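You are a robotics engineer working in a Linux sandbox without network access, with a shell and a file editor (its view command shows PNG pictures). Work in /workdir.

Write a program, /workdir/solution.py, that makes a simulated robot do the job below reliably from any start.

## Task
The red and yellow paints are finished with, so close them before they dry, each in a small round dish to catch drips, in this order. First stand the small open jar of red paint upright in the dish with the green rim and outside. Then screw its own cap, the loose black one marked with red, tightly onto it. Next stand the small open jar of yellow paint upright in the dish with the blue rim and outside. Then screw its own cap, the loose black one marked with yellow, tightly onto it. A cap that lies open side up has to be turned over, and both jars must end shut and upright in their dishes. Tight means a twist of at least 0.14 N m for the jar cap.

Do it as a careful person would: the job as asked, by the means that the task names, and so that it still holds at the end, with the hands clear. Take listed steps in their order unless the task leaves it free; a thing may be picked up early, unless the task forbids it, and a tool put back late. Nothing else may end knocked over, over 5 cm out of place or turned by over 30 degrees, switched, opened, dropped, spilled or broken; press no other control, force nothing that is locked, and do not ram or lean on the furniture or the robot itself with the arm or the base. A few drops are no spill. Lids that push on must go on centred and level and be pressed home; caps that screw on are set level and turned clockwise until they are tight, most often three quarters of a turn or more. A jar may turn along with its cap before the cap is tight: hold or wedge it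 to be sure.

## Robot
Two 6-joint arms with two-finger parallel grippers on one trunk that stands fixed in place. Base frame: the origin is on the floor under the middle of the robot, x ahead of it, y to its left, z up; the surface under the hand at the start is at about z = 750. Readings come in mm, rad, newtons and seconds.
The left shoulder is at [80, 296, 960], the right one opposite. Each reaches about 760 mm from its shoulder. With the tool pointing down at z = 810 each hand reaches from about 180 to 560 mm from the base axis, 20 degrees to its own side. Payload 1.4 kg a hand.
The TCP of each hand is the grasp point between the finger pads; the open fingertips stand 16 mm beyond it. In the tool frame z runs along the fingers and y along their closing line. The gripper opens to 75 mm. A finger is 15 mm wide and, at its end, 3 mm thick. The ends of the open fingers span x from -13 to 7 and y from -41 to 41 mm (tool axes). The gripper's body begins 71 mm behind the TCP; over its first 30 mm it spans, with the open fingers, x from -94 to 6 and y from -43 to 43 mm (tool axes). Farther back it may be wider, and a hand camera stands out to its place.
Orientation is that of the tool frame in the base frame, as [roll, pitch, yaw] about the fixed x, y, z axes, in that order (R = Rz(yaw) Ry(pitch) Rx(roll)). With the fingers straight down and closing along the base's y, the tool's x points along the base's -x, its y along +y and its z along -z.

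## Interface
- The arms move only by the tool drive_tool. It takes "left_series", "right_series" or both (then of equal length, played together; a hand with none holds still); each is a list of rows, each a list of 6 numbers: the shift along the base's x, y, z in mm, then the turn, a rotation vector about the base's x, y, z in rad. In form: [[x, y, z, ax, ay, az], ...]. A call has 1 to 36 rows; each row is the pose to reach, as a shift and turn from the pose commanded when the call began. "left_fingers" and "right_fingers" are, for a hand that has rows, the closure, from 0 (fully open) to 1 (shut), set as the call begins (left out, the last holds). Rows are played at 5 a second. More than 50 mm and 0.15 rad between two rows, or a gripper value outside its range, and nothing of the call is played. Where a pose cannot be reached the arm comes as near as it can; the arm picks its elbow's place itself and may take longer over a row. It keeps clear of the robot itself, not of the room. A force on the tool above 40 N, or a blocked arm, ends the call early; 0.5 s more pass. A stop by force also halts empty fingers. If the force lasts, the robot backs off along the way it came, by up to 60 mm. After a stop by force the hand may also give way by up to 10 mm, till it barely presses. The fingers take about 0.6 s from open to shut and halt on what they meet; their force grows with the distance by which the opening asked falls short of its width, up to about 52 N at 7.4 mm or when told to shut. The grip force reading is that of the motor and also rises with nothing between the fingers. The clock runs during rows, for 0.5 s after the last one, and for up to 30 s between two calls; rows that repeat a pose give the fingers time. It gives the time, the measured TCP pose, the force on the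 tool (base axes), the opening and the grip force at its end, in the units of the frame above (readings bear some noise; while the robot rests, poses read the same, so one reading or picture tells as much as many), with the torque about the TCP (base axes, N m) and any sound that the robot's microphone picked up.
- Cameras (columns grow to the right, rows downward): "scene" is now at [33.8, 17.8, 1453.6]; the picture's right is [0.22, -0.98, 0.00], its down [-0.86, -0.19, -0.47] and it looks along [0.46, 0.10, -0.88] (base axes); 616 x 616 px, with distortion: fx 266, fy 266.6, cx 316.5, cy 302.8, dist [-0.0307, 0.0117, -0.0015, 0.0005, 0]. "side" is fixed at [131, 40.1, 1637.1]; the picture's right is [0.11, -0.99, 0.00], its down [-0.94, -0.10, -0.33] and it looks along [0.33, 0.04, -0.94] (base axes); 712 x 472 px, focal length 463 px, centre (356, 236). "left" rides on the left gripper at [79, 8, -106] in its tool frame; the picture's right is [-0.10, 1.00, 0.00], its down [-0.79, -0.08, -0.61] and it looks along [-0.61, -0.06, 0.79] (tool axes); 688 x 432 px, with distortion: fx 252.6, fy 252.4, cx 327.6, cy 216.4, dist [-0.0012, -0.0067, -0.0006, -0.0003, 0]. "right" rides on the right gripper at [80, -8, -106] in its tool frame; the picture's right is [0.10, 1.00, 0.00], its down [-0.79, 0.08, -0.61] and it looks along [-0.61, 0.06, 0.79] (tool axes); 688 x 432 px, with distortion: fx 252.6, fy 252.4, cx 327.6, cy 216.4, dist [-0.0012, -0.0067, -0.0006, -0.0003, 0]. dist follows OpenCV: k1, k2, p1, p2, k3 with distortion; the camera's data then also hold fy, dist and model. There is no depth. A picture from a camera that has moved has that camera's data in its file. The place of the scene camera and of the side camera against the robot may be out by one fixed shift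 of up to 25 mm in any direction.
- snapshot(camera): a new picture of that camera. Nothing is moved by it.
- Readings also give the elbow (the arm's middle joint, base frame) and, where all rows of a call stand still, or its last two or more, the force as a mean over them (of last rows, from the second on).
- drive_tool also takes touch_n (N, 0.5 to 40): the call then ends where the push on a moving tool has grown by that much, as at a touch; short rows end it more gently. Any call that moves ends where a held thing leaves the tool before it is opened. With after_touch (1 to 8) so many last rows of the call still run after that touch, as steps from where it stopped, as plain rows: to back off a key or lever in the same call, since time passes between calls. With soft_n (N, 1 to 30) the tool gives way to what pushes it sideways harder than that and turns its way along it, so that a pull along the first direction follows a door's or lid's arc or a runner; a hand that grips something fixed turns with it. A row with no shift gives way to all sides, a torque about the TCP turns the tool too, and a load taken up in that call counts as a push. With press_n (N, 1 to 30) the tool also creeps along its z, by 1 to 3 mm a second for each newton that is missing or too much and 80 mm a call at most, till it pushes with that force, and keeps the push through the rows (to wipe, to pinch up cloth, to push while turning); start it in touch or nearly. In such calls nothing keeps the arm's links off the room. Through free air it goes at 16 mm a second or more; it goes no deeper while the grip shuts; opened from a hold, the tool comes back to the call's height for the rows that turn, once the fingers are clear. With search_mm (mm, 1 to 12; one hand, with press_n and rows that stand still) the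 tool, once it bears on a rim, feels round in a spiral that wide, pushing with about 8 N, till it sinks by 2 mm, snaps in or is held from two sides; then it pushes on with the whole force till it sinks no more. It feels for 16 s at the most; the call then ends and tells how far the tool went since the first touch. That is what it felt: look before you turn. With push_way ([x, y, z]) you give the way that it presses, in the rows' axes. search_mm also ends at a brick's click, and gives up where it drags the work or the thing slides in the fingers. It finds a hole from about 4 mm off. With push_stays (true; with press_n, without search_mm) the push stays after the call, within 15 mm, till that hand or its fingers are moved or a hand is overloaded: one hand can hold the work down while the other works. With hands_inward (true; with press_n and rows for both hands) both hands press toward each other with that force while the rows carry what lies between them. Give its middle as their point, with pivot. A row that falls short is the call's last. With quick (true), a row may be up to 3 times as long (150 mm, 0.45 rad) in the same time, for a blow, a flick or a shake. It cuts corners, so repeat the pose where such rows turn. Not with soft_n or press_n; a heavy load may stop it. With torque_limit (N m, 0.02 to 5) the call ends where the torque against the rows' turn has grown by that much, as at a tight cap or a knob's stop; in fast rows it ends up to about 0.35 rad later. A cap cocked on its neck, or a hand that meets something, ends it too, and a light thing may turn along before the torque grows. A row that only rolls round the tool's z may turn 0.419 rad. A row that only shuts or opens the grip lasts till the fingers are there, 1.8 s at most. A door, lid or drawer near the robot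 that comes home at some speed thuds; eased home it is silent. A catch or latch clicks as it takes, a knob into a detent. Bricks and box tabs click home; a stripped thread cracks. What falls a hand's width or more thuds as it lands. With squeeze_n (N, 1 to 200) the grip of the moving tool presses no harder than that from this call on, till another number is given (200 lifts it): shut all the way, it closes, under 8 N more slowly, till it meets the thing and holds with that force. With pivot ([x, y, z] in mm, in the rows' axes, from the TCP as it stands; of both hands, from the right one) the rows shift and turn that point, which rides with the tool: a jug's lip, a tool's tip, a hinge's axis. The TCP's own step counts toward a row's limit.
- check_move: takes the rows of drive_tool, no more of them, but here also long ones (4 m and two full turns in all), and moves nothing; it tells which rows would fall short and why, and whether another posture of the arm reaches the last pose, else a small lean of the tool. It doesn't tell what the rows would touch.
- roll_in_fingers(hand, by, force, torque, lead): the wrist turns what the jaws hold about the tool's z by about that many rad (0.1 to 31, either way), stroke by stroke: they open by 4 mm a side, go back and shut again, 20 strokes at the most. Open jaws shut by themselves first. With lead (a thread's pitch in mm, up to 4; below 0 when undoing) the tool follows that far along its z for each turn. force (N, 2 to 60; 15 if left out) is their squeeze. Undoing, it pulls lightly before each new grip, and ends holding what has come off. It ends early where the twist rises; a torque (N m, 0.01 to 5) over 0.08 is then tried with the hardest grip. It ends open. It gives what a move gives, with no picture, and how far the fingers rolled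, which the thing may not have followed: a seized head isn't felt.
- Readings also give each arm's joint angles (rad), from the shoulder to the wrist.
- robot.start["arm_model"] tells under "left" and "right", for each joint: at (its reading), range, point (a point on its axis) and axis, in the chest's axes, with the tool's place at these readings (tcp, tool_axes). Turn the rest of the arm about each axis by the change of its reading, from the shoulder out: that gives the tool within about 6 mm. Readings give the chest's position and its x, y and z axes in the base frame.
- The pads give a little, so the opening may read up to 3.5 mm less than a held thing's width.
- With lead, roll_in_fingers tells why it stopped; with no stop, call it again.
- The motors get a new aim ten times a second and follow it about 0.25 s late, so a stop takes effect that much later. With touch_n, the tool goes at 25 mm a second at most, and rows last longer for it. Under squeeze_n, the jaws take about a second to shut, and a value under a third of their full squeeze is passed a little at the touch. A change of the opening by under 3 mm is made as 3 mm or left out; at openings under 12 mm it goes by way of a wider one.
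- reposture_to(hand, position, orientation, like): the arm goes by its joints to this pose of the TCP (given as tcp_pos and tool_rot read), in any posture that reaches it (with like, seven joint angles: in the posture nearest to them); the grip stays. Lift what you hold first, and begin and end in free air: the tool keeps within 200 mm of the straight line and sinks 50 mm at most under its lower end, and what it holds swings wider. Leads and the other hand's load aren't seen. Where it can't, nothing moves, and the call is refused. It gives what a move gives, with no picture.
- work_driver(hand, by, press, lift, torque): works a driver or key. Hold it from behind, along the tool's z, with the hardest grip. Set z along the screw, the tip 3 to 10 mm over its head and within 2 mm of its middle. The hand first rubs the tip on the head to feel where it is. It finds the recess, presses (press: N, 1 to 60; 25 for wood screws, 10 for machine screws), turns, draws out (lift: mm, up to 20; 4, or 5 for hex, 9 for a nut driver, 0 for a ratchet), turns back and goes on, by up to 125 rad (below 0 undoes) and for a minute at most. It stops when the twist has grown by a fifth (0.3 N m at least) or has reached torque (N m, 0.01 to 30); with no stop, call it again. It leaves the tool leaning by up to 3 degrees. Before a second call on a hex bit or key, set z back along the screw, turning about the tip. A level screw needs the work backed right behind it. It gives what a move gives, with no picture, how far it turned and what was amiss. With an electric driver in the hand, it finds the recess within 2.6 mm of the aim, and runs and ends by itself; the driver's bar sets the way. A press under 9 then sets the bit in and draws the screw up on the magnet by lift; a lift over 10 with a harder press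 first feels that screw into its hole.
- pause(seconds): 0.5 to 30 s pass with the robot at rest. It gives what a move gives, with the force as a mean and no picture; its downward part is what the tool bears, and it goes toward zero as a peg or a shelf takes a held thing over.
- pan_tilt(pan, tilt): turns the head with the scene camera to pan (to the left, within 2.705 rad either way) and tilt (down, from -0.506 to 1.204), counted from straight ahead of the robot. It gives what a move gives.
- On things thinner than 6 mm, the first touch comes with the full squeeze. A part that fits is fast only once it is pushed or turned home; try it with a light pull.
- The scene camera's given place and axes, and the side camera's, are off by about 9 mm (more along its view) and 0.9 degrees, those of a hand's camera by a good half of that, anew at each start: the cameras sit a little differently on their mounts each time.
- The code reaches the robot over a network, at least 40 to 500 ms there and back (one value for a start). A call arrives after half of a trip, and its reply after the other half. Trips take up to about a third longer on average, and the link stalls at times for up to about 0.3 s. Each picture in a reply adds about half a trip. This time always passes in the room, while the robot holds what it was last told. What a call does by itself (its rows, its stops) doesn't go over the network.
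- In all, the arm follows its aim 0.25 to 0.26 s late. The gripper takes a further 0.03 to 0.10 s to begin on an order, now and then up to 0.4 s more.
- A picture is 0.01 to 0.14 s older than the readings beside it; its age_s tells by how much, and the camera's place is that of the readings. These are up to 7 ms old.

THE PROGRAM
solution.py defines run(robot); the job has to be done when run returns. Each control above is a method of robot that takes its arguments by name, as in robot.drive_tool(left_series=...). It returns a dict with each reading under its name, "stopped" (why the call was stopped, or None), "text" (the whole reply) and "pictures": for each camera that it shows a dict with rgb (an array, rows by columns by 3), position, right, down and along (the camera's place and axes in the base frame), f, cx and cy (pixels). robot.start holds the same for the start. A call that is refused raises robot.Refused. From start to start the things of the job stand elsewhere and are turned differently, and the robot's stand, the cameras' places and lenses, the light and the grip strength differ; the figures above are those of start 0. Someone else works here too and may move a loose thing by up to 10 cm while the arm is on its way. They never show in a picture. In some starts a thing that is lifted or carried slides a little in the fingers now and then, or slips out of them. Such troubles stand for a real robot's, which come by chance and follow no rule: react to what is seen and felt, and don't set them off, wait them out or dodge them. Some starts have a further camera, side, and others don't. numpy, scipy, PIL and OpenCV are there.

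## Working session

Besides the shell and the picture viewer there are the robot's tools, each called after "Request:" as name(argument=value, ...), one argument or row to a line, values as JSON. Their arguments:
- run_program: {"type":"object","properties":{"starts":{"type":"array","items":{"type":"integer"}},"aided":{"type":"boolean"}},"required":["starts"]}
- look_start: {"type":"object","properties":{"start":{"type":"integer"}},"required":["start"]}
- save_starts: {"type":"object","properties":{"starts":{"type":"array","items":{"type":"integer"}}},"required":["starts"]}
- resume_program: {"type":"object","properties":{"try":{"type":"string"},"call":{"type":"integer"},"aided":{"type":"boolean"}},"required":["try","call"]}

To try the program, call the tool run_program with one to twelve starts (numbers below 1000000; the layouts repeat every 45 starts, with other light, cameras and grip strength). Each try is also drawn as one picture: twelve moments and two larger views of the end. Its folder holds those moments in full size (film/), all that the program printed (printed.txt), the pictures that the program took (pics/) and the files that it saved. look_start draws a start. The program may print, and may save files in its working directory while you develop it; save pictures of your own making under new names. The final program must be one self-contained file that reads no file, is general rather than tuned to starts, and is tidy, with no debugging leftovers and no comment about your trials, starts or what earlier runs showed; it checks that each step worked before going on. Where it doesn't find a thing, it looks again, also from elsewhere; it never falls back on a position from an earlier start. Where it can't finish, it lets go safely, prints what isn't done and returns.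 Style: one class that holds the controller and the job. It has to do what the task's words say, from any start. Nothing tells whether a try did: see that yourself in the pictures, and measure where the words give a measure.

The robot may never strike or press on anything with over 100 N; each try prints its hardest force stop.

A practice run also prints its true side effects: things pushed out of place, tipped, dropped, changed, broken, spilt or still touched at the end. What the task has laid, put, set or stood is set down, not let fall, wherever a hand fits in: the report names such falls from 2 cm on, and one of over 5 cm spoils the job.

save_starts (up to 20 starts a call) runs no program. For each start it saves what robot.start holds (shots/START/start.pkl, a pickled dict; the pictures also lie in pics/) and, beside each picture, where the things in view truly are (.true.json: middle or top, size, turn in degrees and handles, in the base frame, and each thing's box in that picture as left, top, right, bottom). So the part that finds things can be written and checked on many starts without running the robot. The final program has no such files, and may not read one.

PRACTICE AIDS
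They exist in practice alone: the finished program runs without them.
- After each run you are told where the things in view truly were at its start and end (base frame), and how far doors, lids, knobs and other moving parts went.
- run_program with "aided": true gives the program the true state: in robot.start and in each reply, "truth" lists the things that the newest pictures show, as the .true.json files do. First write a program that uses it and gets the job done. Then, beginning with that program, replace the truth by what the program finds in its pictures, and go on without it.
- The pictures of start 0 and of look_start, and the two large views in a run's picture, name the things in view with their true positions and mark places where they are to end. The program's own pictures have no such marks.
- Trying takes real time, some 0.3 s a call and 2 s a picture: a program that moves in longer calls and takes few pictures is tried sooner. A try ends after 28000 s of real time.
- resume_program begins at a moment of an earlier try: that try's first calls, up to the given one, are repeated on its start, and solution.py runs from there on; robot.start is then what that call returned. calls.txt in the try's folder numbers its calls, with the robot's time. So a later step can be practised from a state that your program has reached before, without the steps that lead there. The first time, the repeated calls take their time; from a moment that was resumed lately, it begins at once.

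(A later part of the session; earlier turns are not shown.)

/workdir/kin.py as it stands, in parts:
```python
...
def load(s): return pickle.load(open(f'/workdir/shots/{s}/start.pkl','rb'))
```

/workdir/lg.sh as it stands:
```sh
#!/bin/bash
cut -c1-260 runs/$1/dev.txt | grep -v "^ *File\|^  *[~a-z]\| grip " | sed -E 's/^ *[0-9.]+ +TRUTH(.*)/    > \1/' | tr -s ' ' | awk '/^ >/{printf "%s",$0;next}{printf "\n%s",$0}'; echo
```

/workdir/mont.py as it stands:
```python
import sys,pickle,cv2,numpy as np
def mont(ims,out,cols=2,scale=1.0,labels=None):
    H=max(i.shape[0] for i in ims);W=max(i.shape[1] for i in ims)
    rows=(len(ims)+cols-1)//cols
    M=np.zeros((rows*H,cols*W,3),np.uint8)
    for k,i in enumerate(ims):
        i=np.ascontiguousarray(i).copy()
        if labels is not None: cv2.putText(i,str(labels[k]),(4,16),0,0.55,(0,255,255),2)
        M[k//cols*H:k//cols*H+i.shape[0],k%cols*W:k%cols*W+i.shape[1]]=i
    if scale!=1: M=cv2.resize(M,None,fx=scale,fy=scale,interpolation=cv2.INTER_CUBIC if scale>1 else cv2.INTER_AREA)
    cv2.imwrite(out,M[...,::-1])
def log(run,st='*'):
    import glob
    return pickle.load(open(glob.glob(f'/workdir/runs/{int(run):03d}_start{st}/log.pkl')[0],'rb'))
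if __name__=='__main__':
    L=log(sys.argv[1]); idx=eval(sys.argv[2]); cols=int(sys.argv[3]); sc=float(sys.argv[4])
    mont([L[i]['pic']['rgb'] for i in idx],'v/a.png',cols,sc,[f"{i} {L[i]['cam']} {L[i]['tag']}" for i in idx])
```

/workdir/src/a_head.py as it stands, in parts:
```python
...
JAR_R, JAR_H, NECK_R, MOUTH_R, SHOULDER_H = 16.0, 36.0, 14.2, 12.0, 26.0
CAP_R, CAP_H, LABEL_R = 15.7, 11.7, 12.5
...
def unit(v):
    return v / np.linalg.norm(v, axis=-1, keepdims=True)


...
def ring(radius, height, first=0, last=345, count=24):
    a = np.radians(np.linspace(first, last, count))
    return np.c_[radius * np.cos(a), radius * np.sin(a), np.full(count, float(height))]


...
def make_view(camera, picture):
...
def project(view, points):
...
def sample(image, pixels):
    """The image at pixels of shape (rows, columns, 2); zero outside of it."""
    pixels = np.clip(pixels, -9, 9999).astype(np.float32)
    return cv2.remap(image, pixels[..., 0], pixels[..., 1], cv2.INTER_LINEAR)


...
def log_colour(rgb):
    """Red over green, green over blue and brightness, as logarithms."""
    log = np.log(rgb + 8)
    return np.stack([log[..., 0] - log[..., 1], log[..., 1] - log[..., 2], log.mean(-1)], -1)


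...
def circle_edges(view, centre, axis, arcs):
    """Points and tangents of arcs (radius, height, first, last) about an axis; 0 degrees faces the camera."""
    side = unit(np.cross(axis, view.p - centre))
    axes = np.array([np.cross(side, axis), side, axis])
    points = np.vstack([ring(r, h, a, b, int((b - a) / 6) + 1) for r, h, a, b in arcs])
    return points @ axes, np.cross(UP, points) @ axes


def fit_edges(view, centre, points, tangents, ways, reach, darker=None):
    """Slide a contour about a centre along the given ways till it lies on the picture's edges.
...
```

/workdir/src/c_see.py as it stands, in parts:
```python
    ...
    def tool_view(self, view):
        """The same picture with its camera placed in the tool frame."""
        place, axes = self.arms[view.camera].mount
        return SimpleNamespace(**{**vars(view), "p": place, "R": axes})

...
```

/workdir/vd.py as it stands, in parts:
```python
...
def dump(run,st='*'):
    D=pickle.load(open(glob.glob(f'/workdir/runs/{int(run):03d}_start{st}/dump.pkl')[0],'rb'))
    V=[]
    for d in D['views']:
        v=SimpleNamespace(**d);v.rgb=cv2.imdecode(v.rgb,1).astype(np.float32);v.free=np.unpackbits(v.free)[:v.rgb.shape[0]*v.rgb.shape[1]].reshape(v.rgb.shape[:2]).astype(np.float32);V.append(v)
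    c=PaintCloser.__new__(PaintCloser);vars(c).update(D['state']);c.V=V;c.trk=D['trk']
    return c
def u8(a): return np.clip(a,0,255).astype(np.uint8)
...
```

View /workdir/v/a.png

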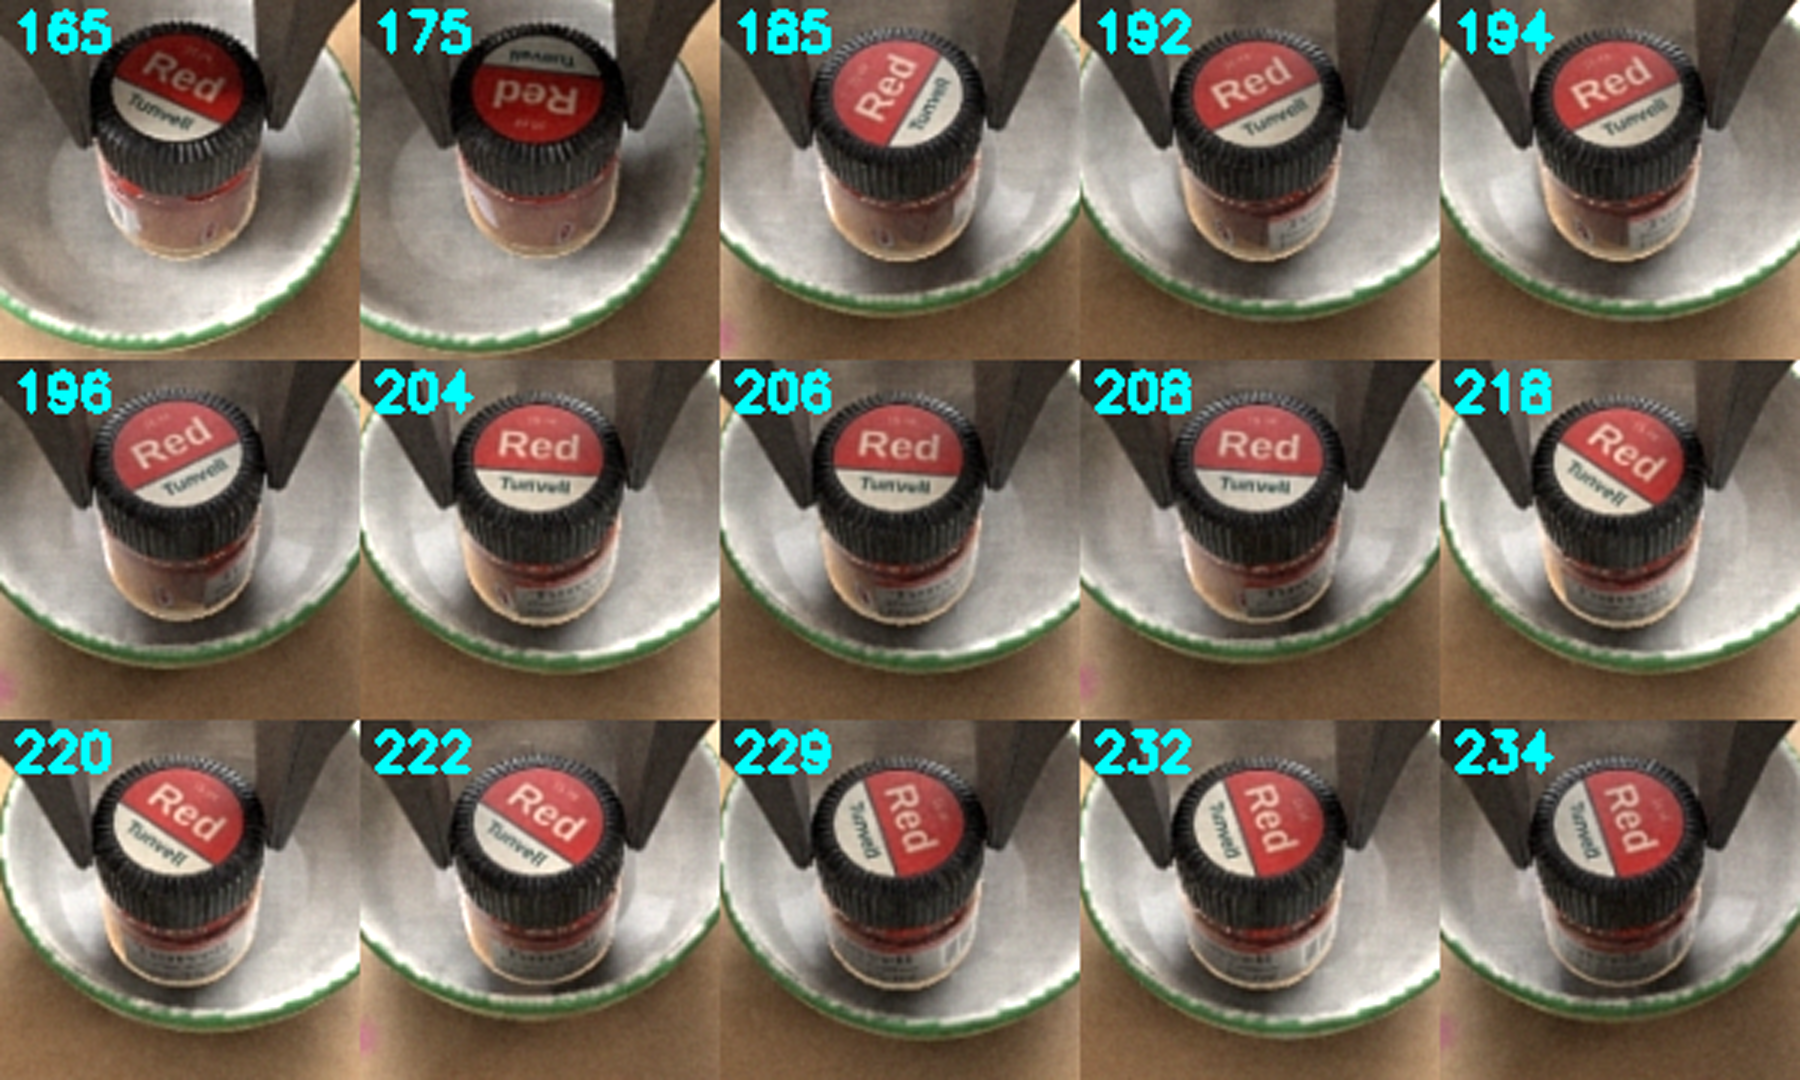

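```bash
cd /workdir; ./lg.sh 020_start0 | grep -o "^ *[0-9.]* [a-z]* [0-9]* \|REL -\?[0-9]*" | tr '\n' ' '; ls runs/020_start0/pics/*.png | wc -l; cat runs/019_start0/pics/185_left.json; cat > jr.py <<'E'
from vd import *
import json
def rawviews(run):
    c=dump(run,0);out=[]
    for f in sorted(glob.glob(f'/workdir/runs/{run:03d}_start0/pics/*.png')):
        j=json.load(open(f[:-3]+'json'));j['rgb']=cv2.imread(f)[...,::-1]
        v=make_view('left',j);out.append(c.tool_view(v))
    return out
V=rawviews(19)
axis=np.array([0,0,-1.]);ims=[]
def strip(own,foot,axis):
    side=unit(np.cross(axis,own.p-foot));axes=np.array([np.cross(side,axis),side,axis])
    pts=np.array([ring(JAR_R,h,-75,75,151) for h in np.arange(26,0,-0.3)])
    return sample(own.rgb,project(own,foot+pts@axes))
for own in V:
    top=np.array([0,0,14-CAP_H])
    top,s=fit_edges(own,top,*circle_edges(own,top,axis,[(11.45,0,0,354)]),np.eye(3)[:2],4,-1)
    print(top,s)
    ims.append(u8(1.6*strip(own,top-(CAP_H+27)*axis,axis)))
mont(ims,'v/a.png',5,2.4,list(range(15)))
E
./py jr.py
```

```text
REL 58 REL 37  330.9 turn 20  REL 19  345.5 turn 20  REL 19  363.9 turn 20  REL 19  381.2 turn 20  REL 17  398.3 turn 36  REL 7  415.2 turn 36  REL 7  430.8 turn 36  REL 6 10
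{"position": [259.4, 245.6, 916.4], "right": [0.675, 0.7356, -0.0568], "down": [0.6236, -0.5276, 0.577], "along": [0.3945, -0.4248, -0.8148], "f": 252.6, "cx": 327.6, "cy": 216.4, "fy": 252.4, "dist": [-0.0012, -0.0067, -0.0006, -0.0003, 0], "model": "radial", "age_s": 0.046}[ 2.04 -0.17  2.3 ] 0.51666665
[ 2.62 -0.04  2.3 ] 0.68333334
[3.37 0.46 2.3 ] 0.71666664
[3.62 0.75 2.3 ] 0.8333333
[3.62 0.75 2.3 ] 0.8333333
[3.12 0.37 2.3 ] 0.6333333
[ 3.87 -0.08  2.3 ] 0.6666667
[ 3.87 -0.08  2.3 ] 0.6666667
[ 4.33 -0.75  2.3 ] 0.8
[ 4.75 -0.42  2.3 ] 0.6333333
[ 4.75 -0.42  2.3 ] 0.6
[ 5.25 -0.75  2.3 ] 0.85
[ 5.25 -0.75  2.3 ] 0.51666665
[ 5.25 -0.75  2.3 ] 0.51666665
[ 5.25 -0.79  2.3 ] 0.78333336
```

View /workdir/v/a.png

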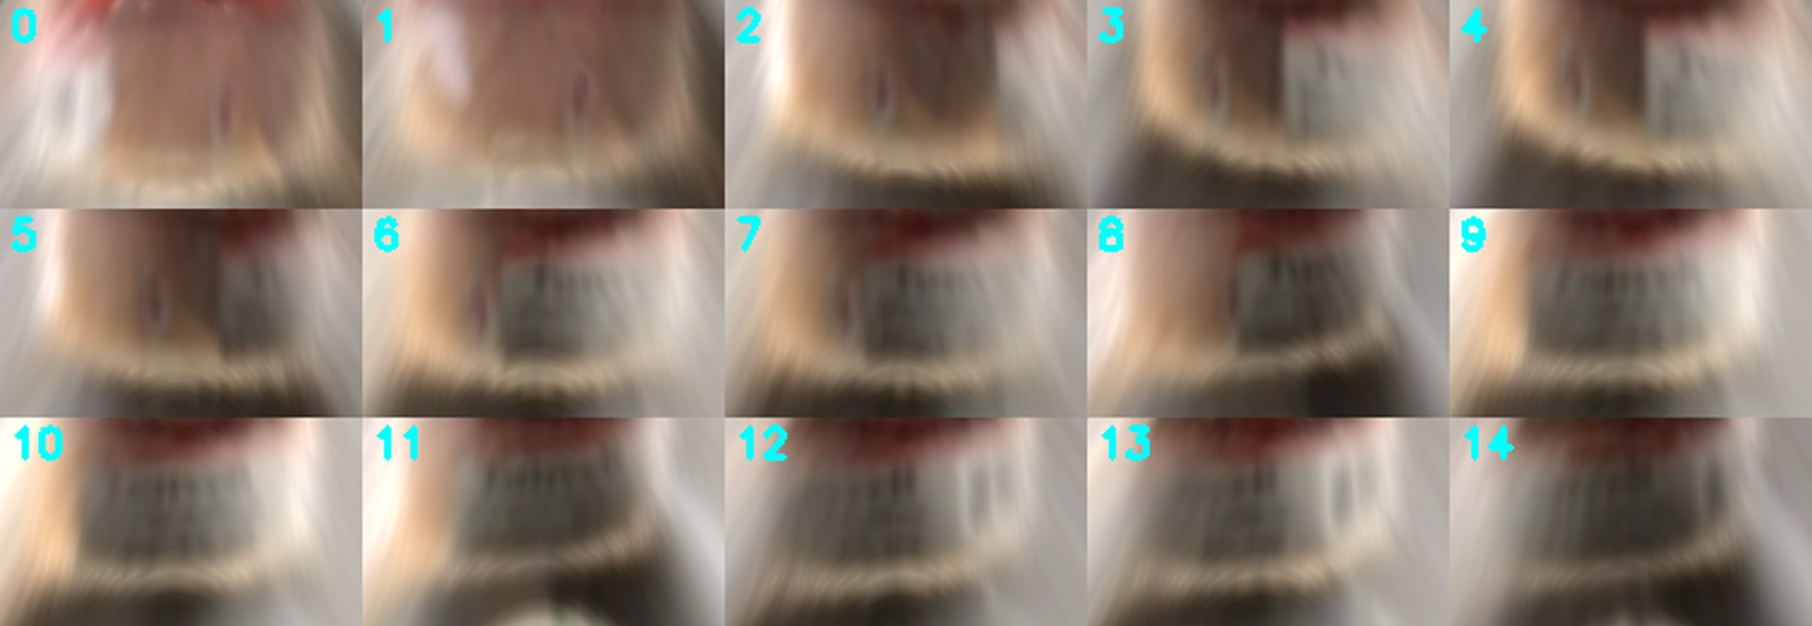

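```bash
cd /workdir; cat > jr.py <<'E'
from vd import *
import json
def rawviews(run):
    c=dump(run,0);out=[]
    for f in sorted(glob.glob(f'/workdir/runs/{run:03d}_start0/pics/*.png')):
        j=json.load(open(f[:-3]+'json'));j['rgb']=cv2.imread(f)[...,::-1]
        v=make_view('left',j);v.p,v.R=c.arms['left'].mount;out.append(v)
    return out
V=rawviews(19)
axis=np.array([0,0,-1.]);ims=[];S=[]
def strip(own,foot,axis,R=JAR_R):
    side=unit(np.cross(axis,own.p-foot));axes=np.array([np.cross(side,axis),side,axis])
    pts=np.array([ring(R,h,-75,75,151) for h in np.arange(26,0,-0.3)])
    return sample(own.rgb,project(own,foot+pts@axes))
for own in V:
    top=np.array([1,0,4.8])
    top,s=fit_edges(own,top,*circle_edges(own,top,axis,[(11.45,0,0,354)]),np.eye(3)[:2],4,-1)
    print(top,s)
    S.append(strip(own,top-(CAP_H+27)*axis,axis,15.5))
    ims.append(u8(1.6*S[-1]))
mont(ims,'v/a.png',5,2.4,list(range(15)))
E
./py jr.py
```

```text
[ 0.5  -0.21  4.8 ] 0.7
[ 0.87 -0.21  4.8 ] 0.95
[2.  0.  4.8] 0.98333335
[1.96 0.12 4.8 ] 1.0
[1.96 0.12 4.8 ] 1.0
[1.96 0.   4.8 ] 0.98333335
[ 2.83 -0.04  4.8 ] 0.95
[2.75 0.   4.8 ] 0.95
[ 2.79 -0.33  4.8 ] 0.95
[ 3.58 -0.13  4.8 ] 0.9166667
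[ 3.58 -0.13  4.8 ] 0.95
[ 3.62 -0.29  4.8 ] 1.0
[ 4.17 -0.29  4.8 ] 0.93333334
[ 4.21 -0.25  4.8 ] 0.95
[ 4.12 -0.54  4.8 ] 0.95
```

View /workdir/v/a.png

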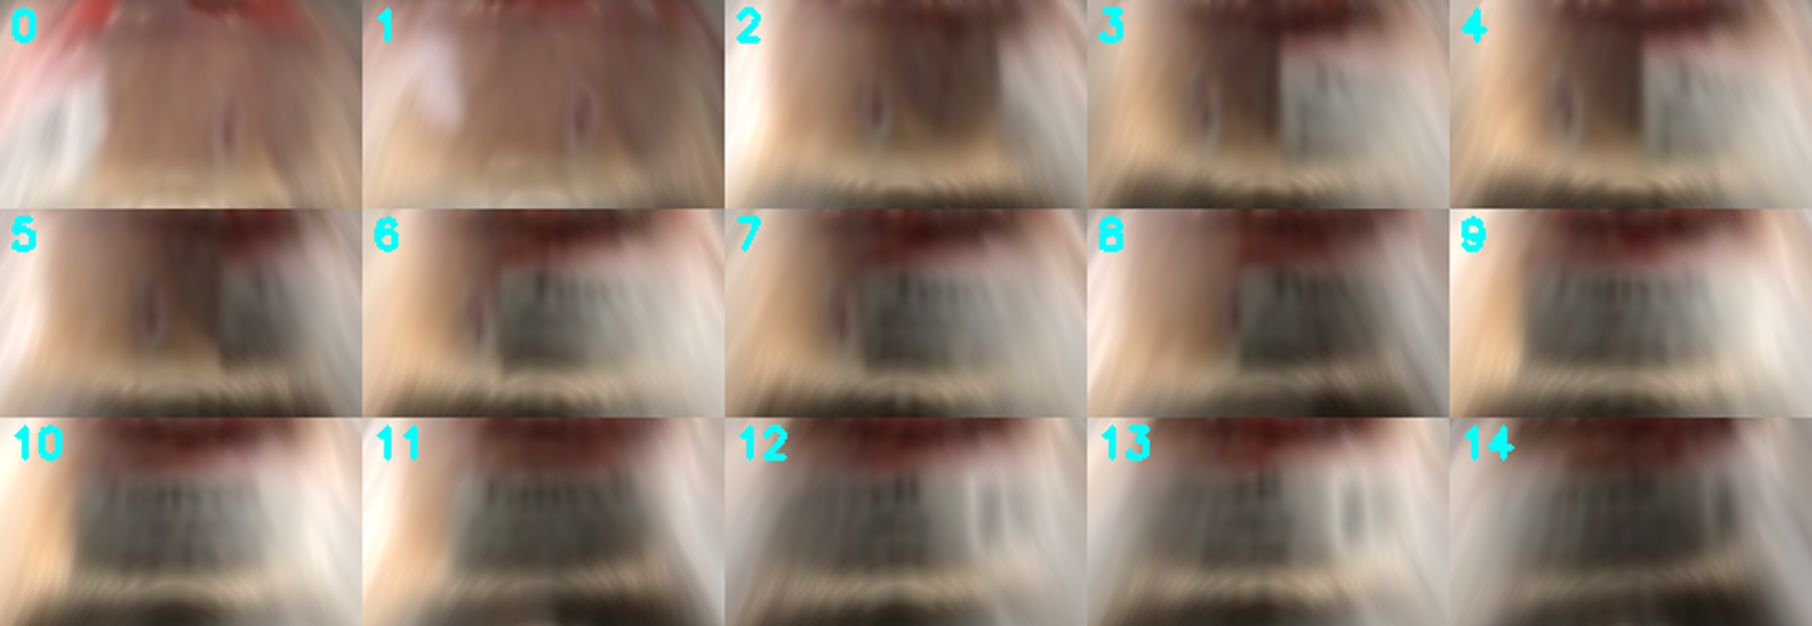

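```bash
cd /workdir; cat >> jr.py <<'E'
def feat(own,foot,axis,R=15.3):
    side=unit(np.cross(axis,own.p-foot));axes=np.array([np.cross(side,axis),side,axis])
    pts=np.array([ring(R,h,-70,70,141) for h in np.arange(7,20.1,0.5)])
    c=log_colour(sample(own.rgb,project(own,foot+pts@axes)))
    g=np.gradient(cv2.GaussianBlur(c,(0,0),1.0),axis=1)
    g=g-cv2.GaussianBlur(g,(0,0),sigmaX=6,sigmaY=1)
    g=g*[2,2,1]
    return (np.tanh(g/0.015)*np.cos(np.radians(np.arange(-70,71)))[:,None]**2)
def shift(a,b):
    sh=np.arange(-15,61);sc=[]
    for s in sh:
        A,B=(a[:,:141-s],b[:,s:]) if s>=0 else (a[:,-s:],b[:,:s])
        sc.append((A*B).sum()/np.sqrt((A*A).sum()*(B*B).sum()))
    sc=np.array(sc);k=sc.argmax();o=sc[np.abs(sh-sh[k])>6]
    return sh[k],round(sc[k],2),round(o.max(),2)
F=[]
for own in V:
    top=np.array([1,0,4.8])
    top,s=fit_edges(own,top,*circle_edges(own,top,axis,[(11.45,0,0,354)]),np.eye(3)[:2],4,-1)
    F.append(feat(own,top-(CAP_H+27)*axis,axis))
for a,b,t in((3,5,10),(6,8,7),(9,11,7),(12,14,6),(3,4,0),(3,2,34),(6,3,24),(6,5,34),(9,6,27),(9,8,34),(12,9,33),(12,11,34),(1,0,0),(2,1,'?')):
    print(a,b,t,shift(F[a],F[b]))
mont([u8(128+100*f) for f in F],'v/a.png',5,2.4)
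E
./py jr.py | tail -14
```

```text
3 5 10 (np.int64(13), np.float64(0.47), np.float64(0.19))
6 8 7 (np.int64(6), np.float64(0.28), np.float64(0.12))
9 11 7 (np.int64(7), np.float64(0.26), np.float64(0.18))
12 14 6 (np.int64(5), np.float64(0.34), np.float64(0.27))
3 4 0 (np.int64(0), np.float64(0.78), np.float64(0.2))
3 2 34 (np.int64(14), np.float64(0.4), np.float64(0.2))
6 3 24 (np.int64(1), np.float64(0.25), np.float64(0.15))
6 5 34 (np.int64(15), np.float64(0.23), np.float64(0.16))
9 6 27 (np.int64(8), np.float64(0.13), np.float64(0.11))
9 8 34 (np.int64(34), np.float64(0.15), np.float64(0.12))
12 9 33 (np.int64(28), np.float64(0.25), np.float64(0.13))
12 11 34 (np.int64(34), np.float64(0.21), np.float64(0.14))
1 0 0 (np.int64(4), np.float64(0.48), np.float64(0.09))
2 1 ? (np.int64(28), np.float64(0.28), np.float64(0.1))
```

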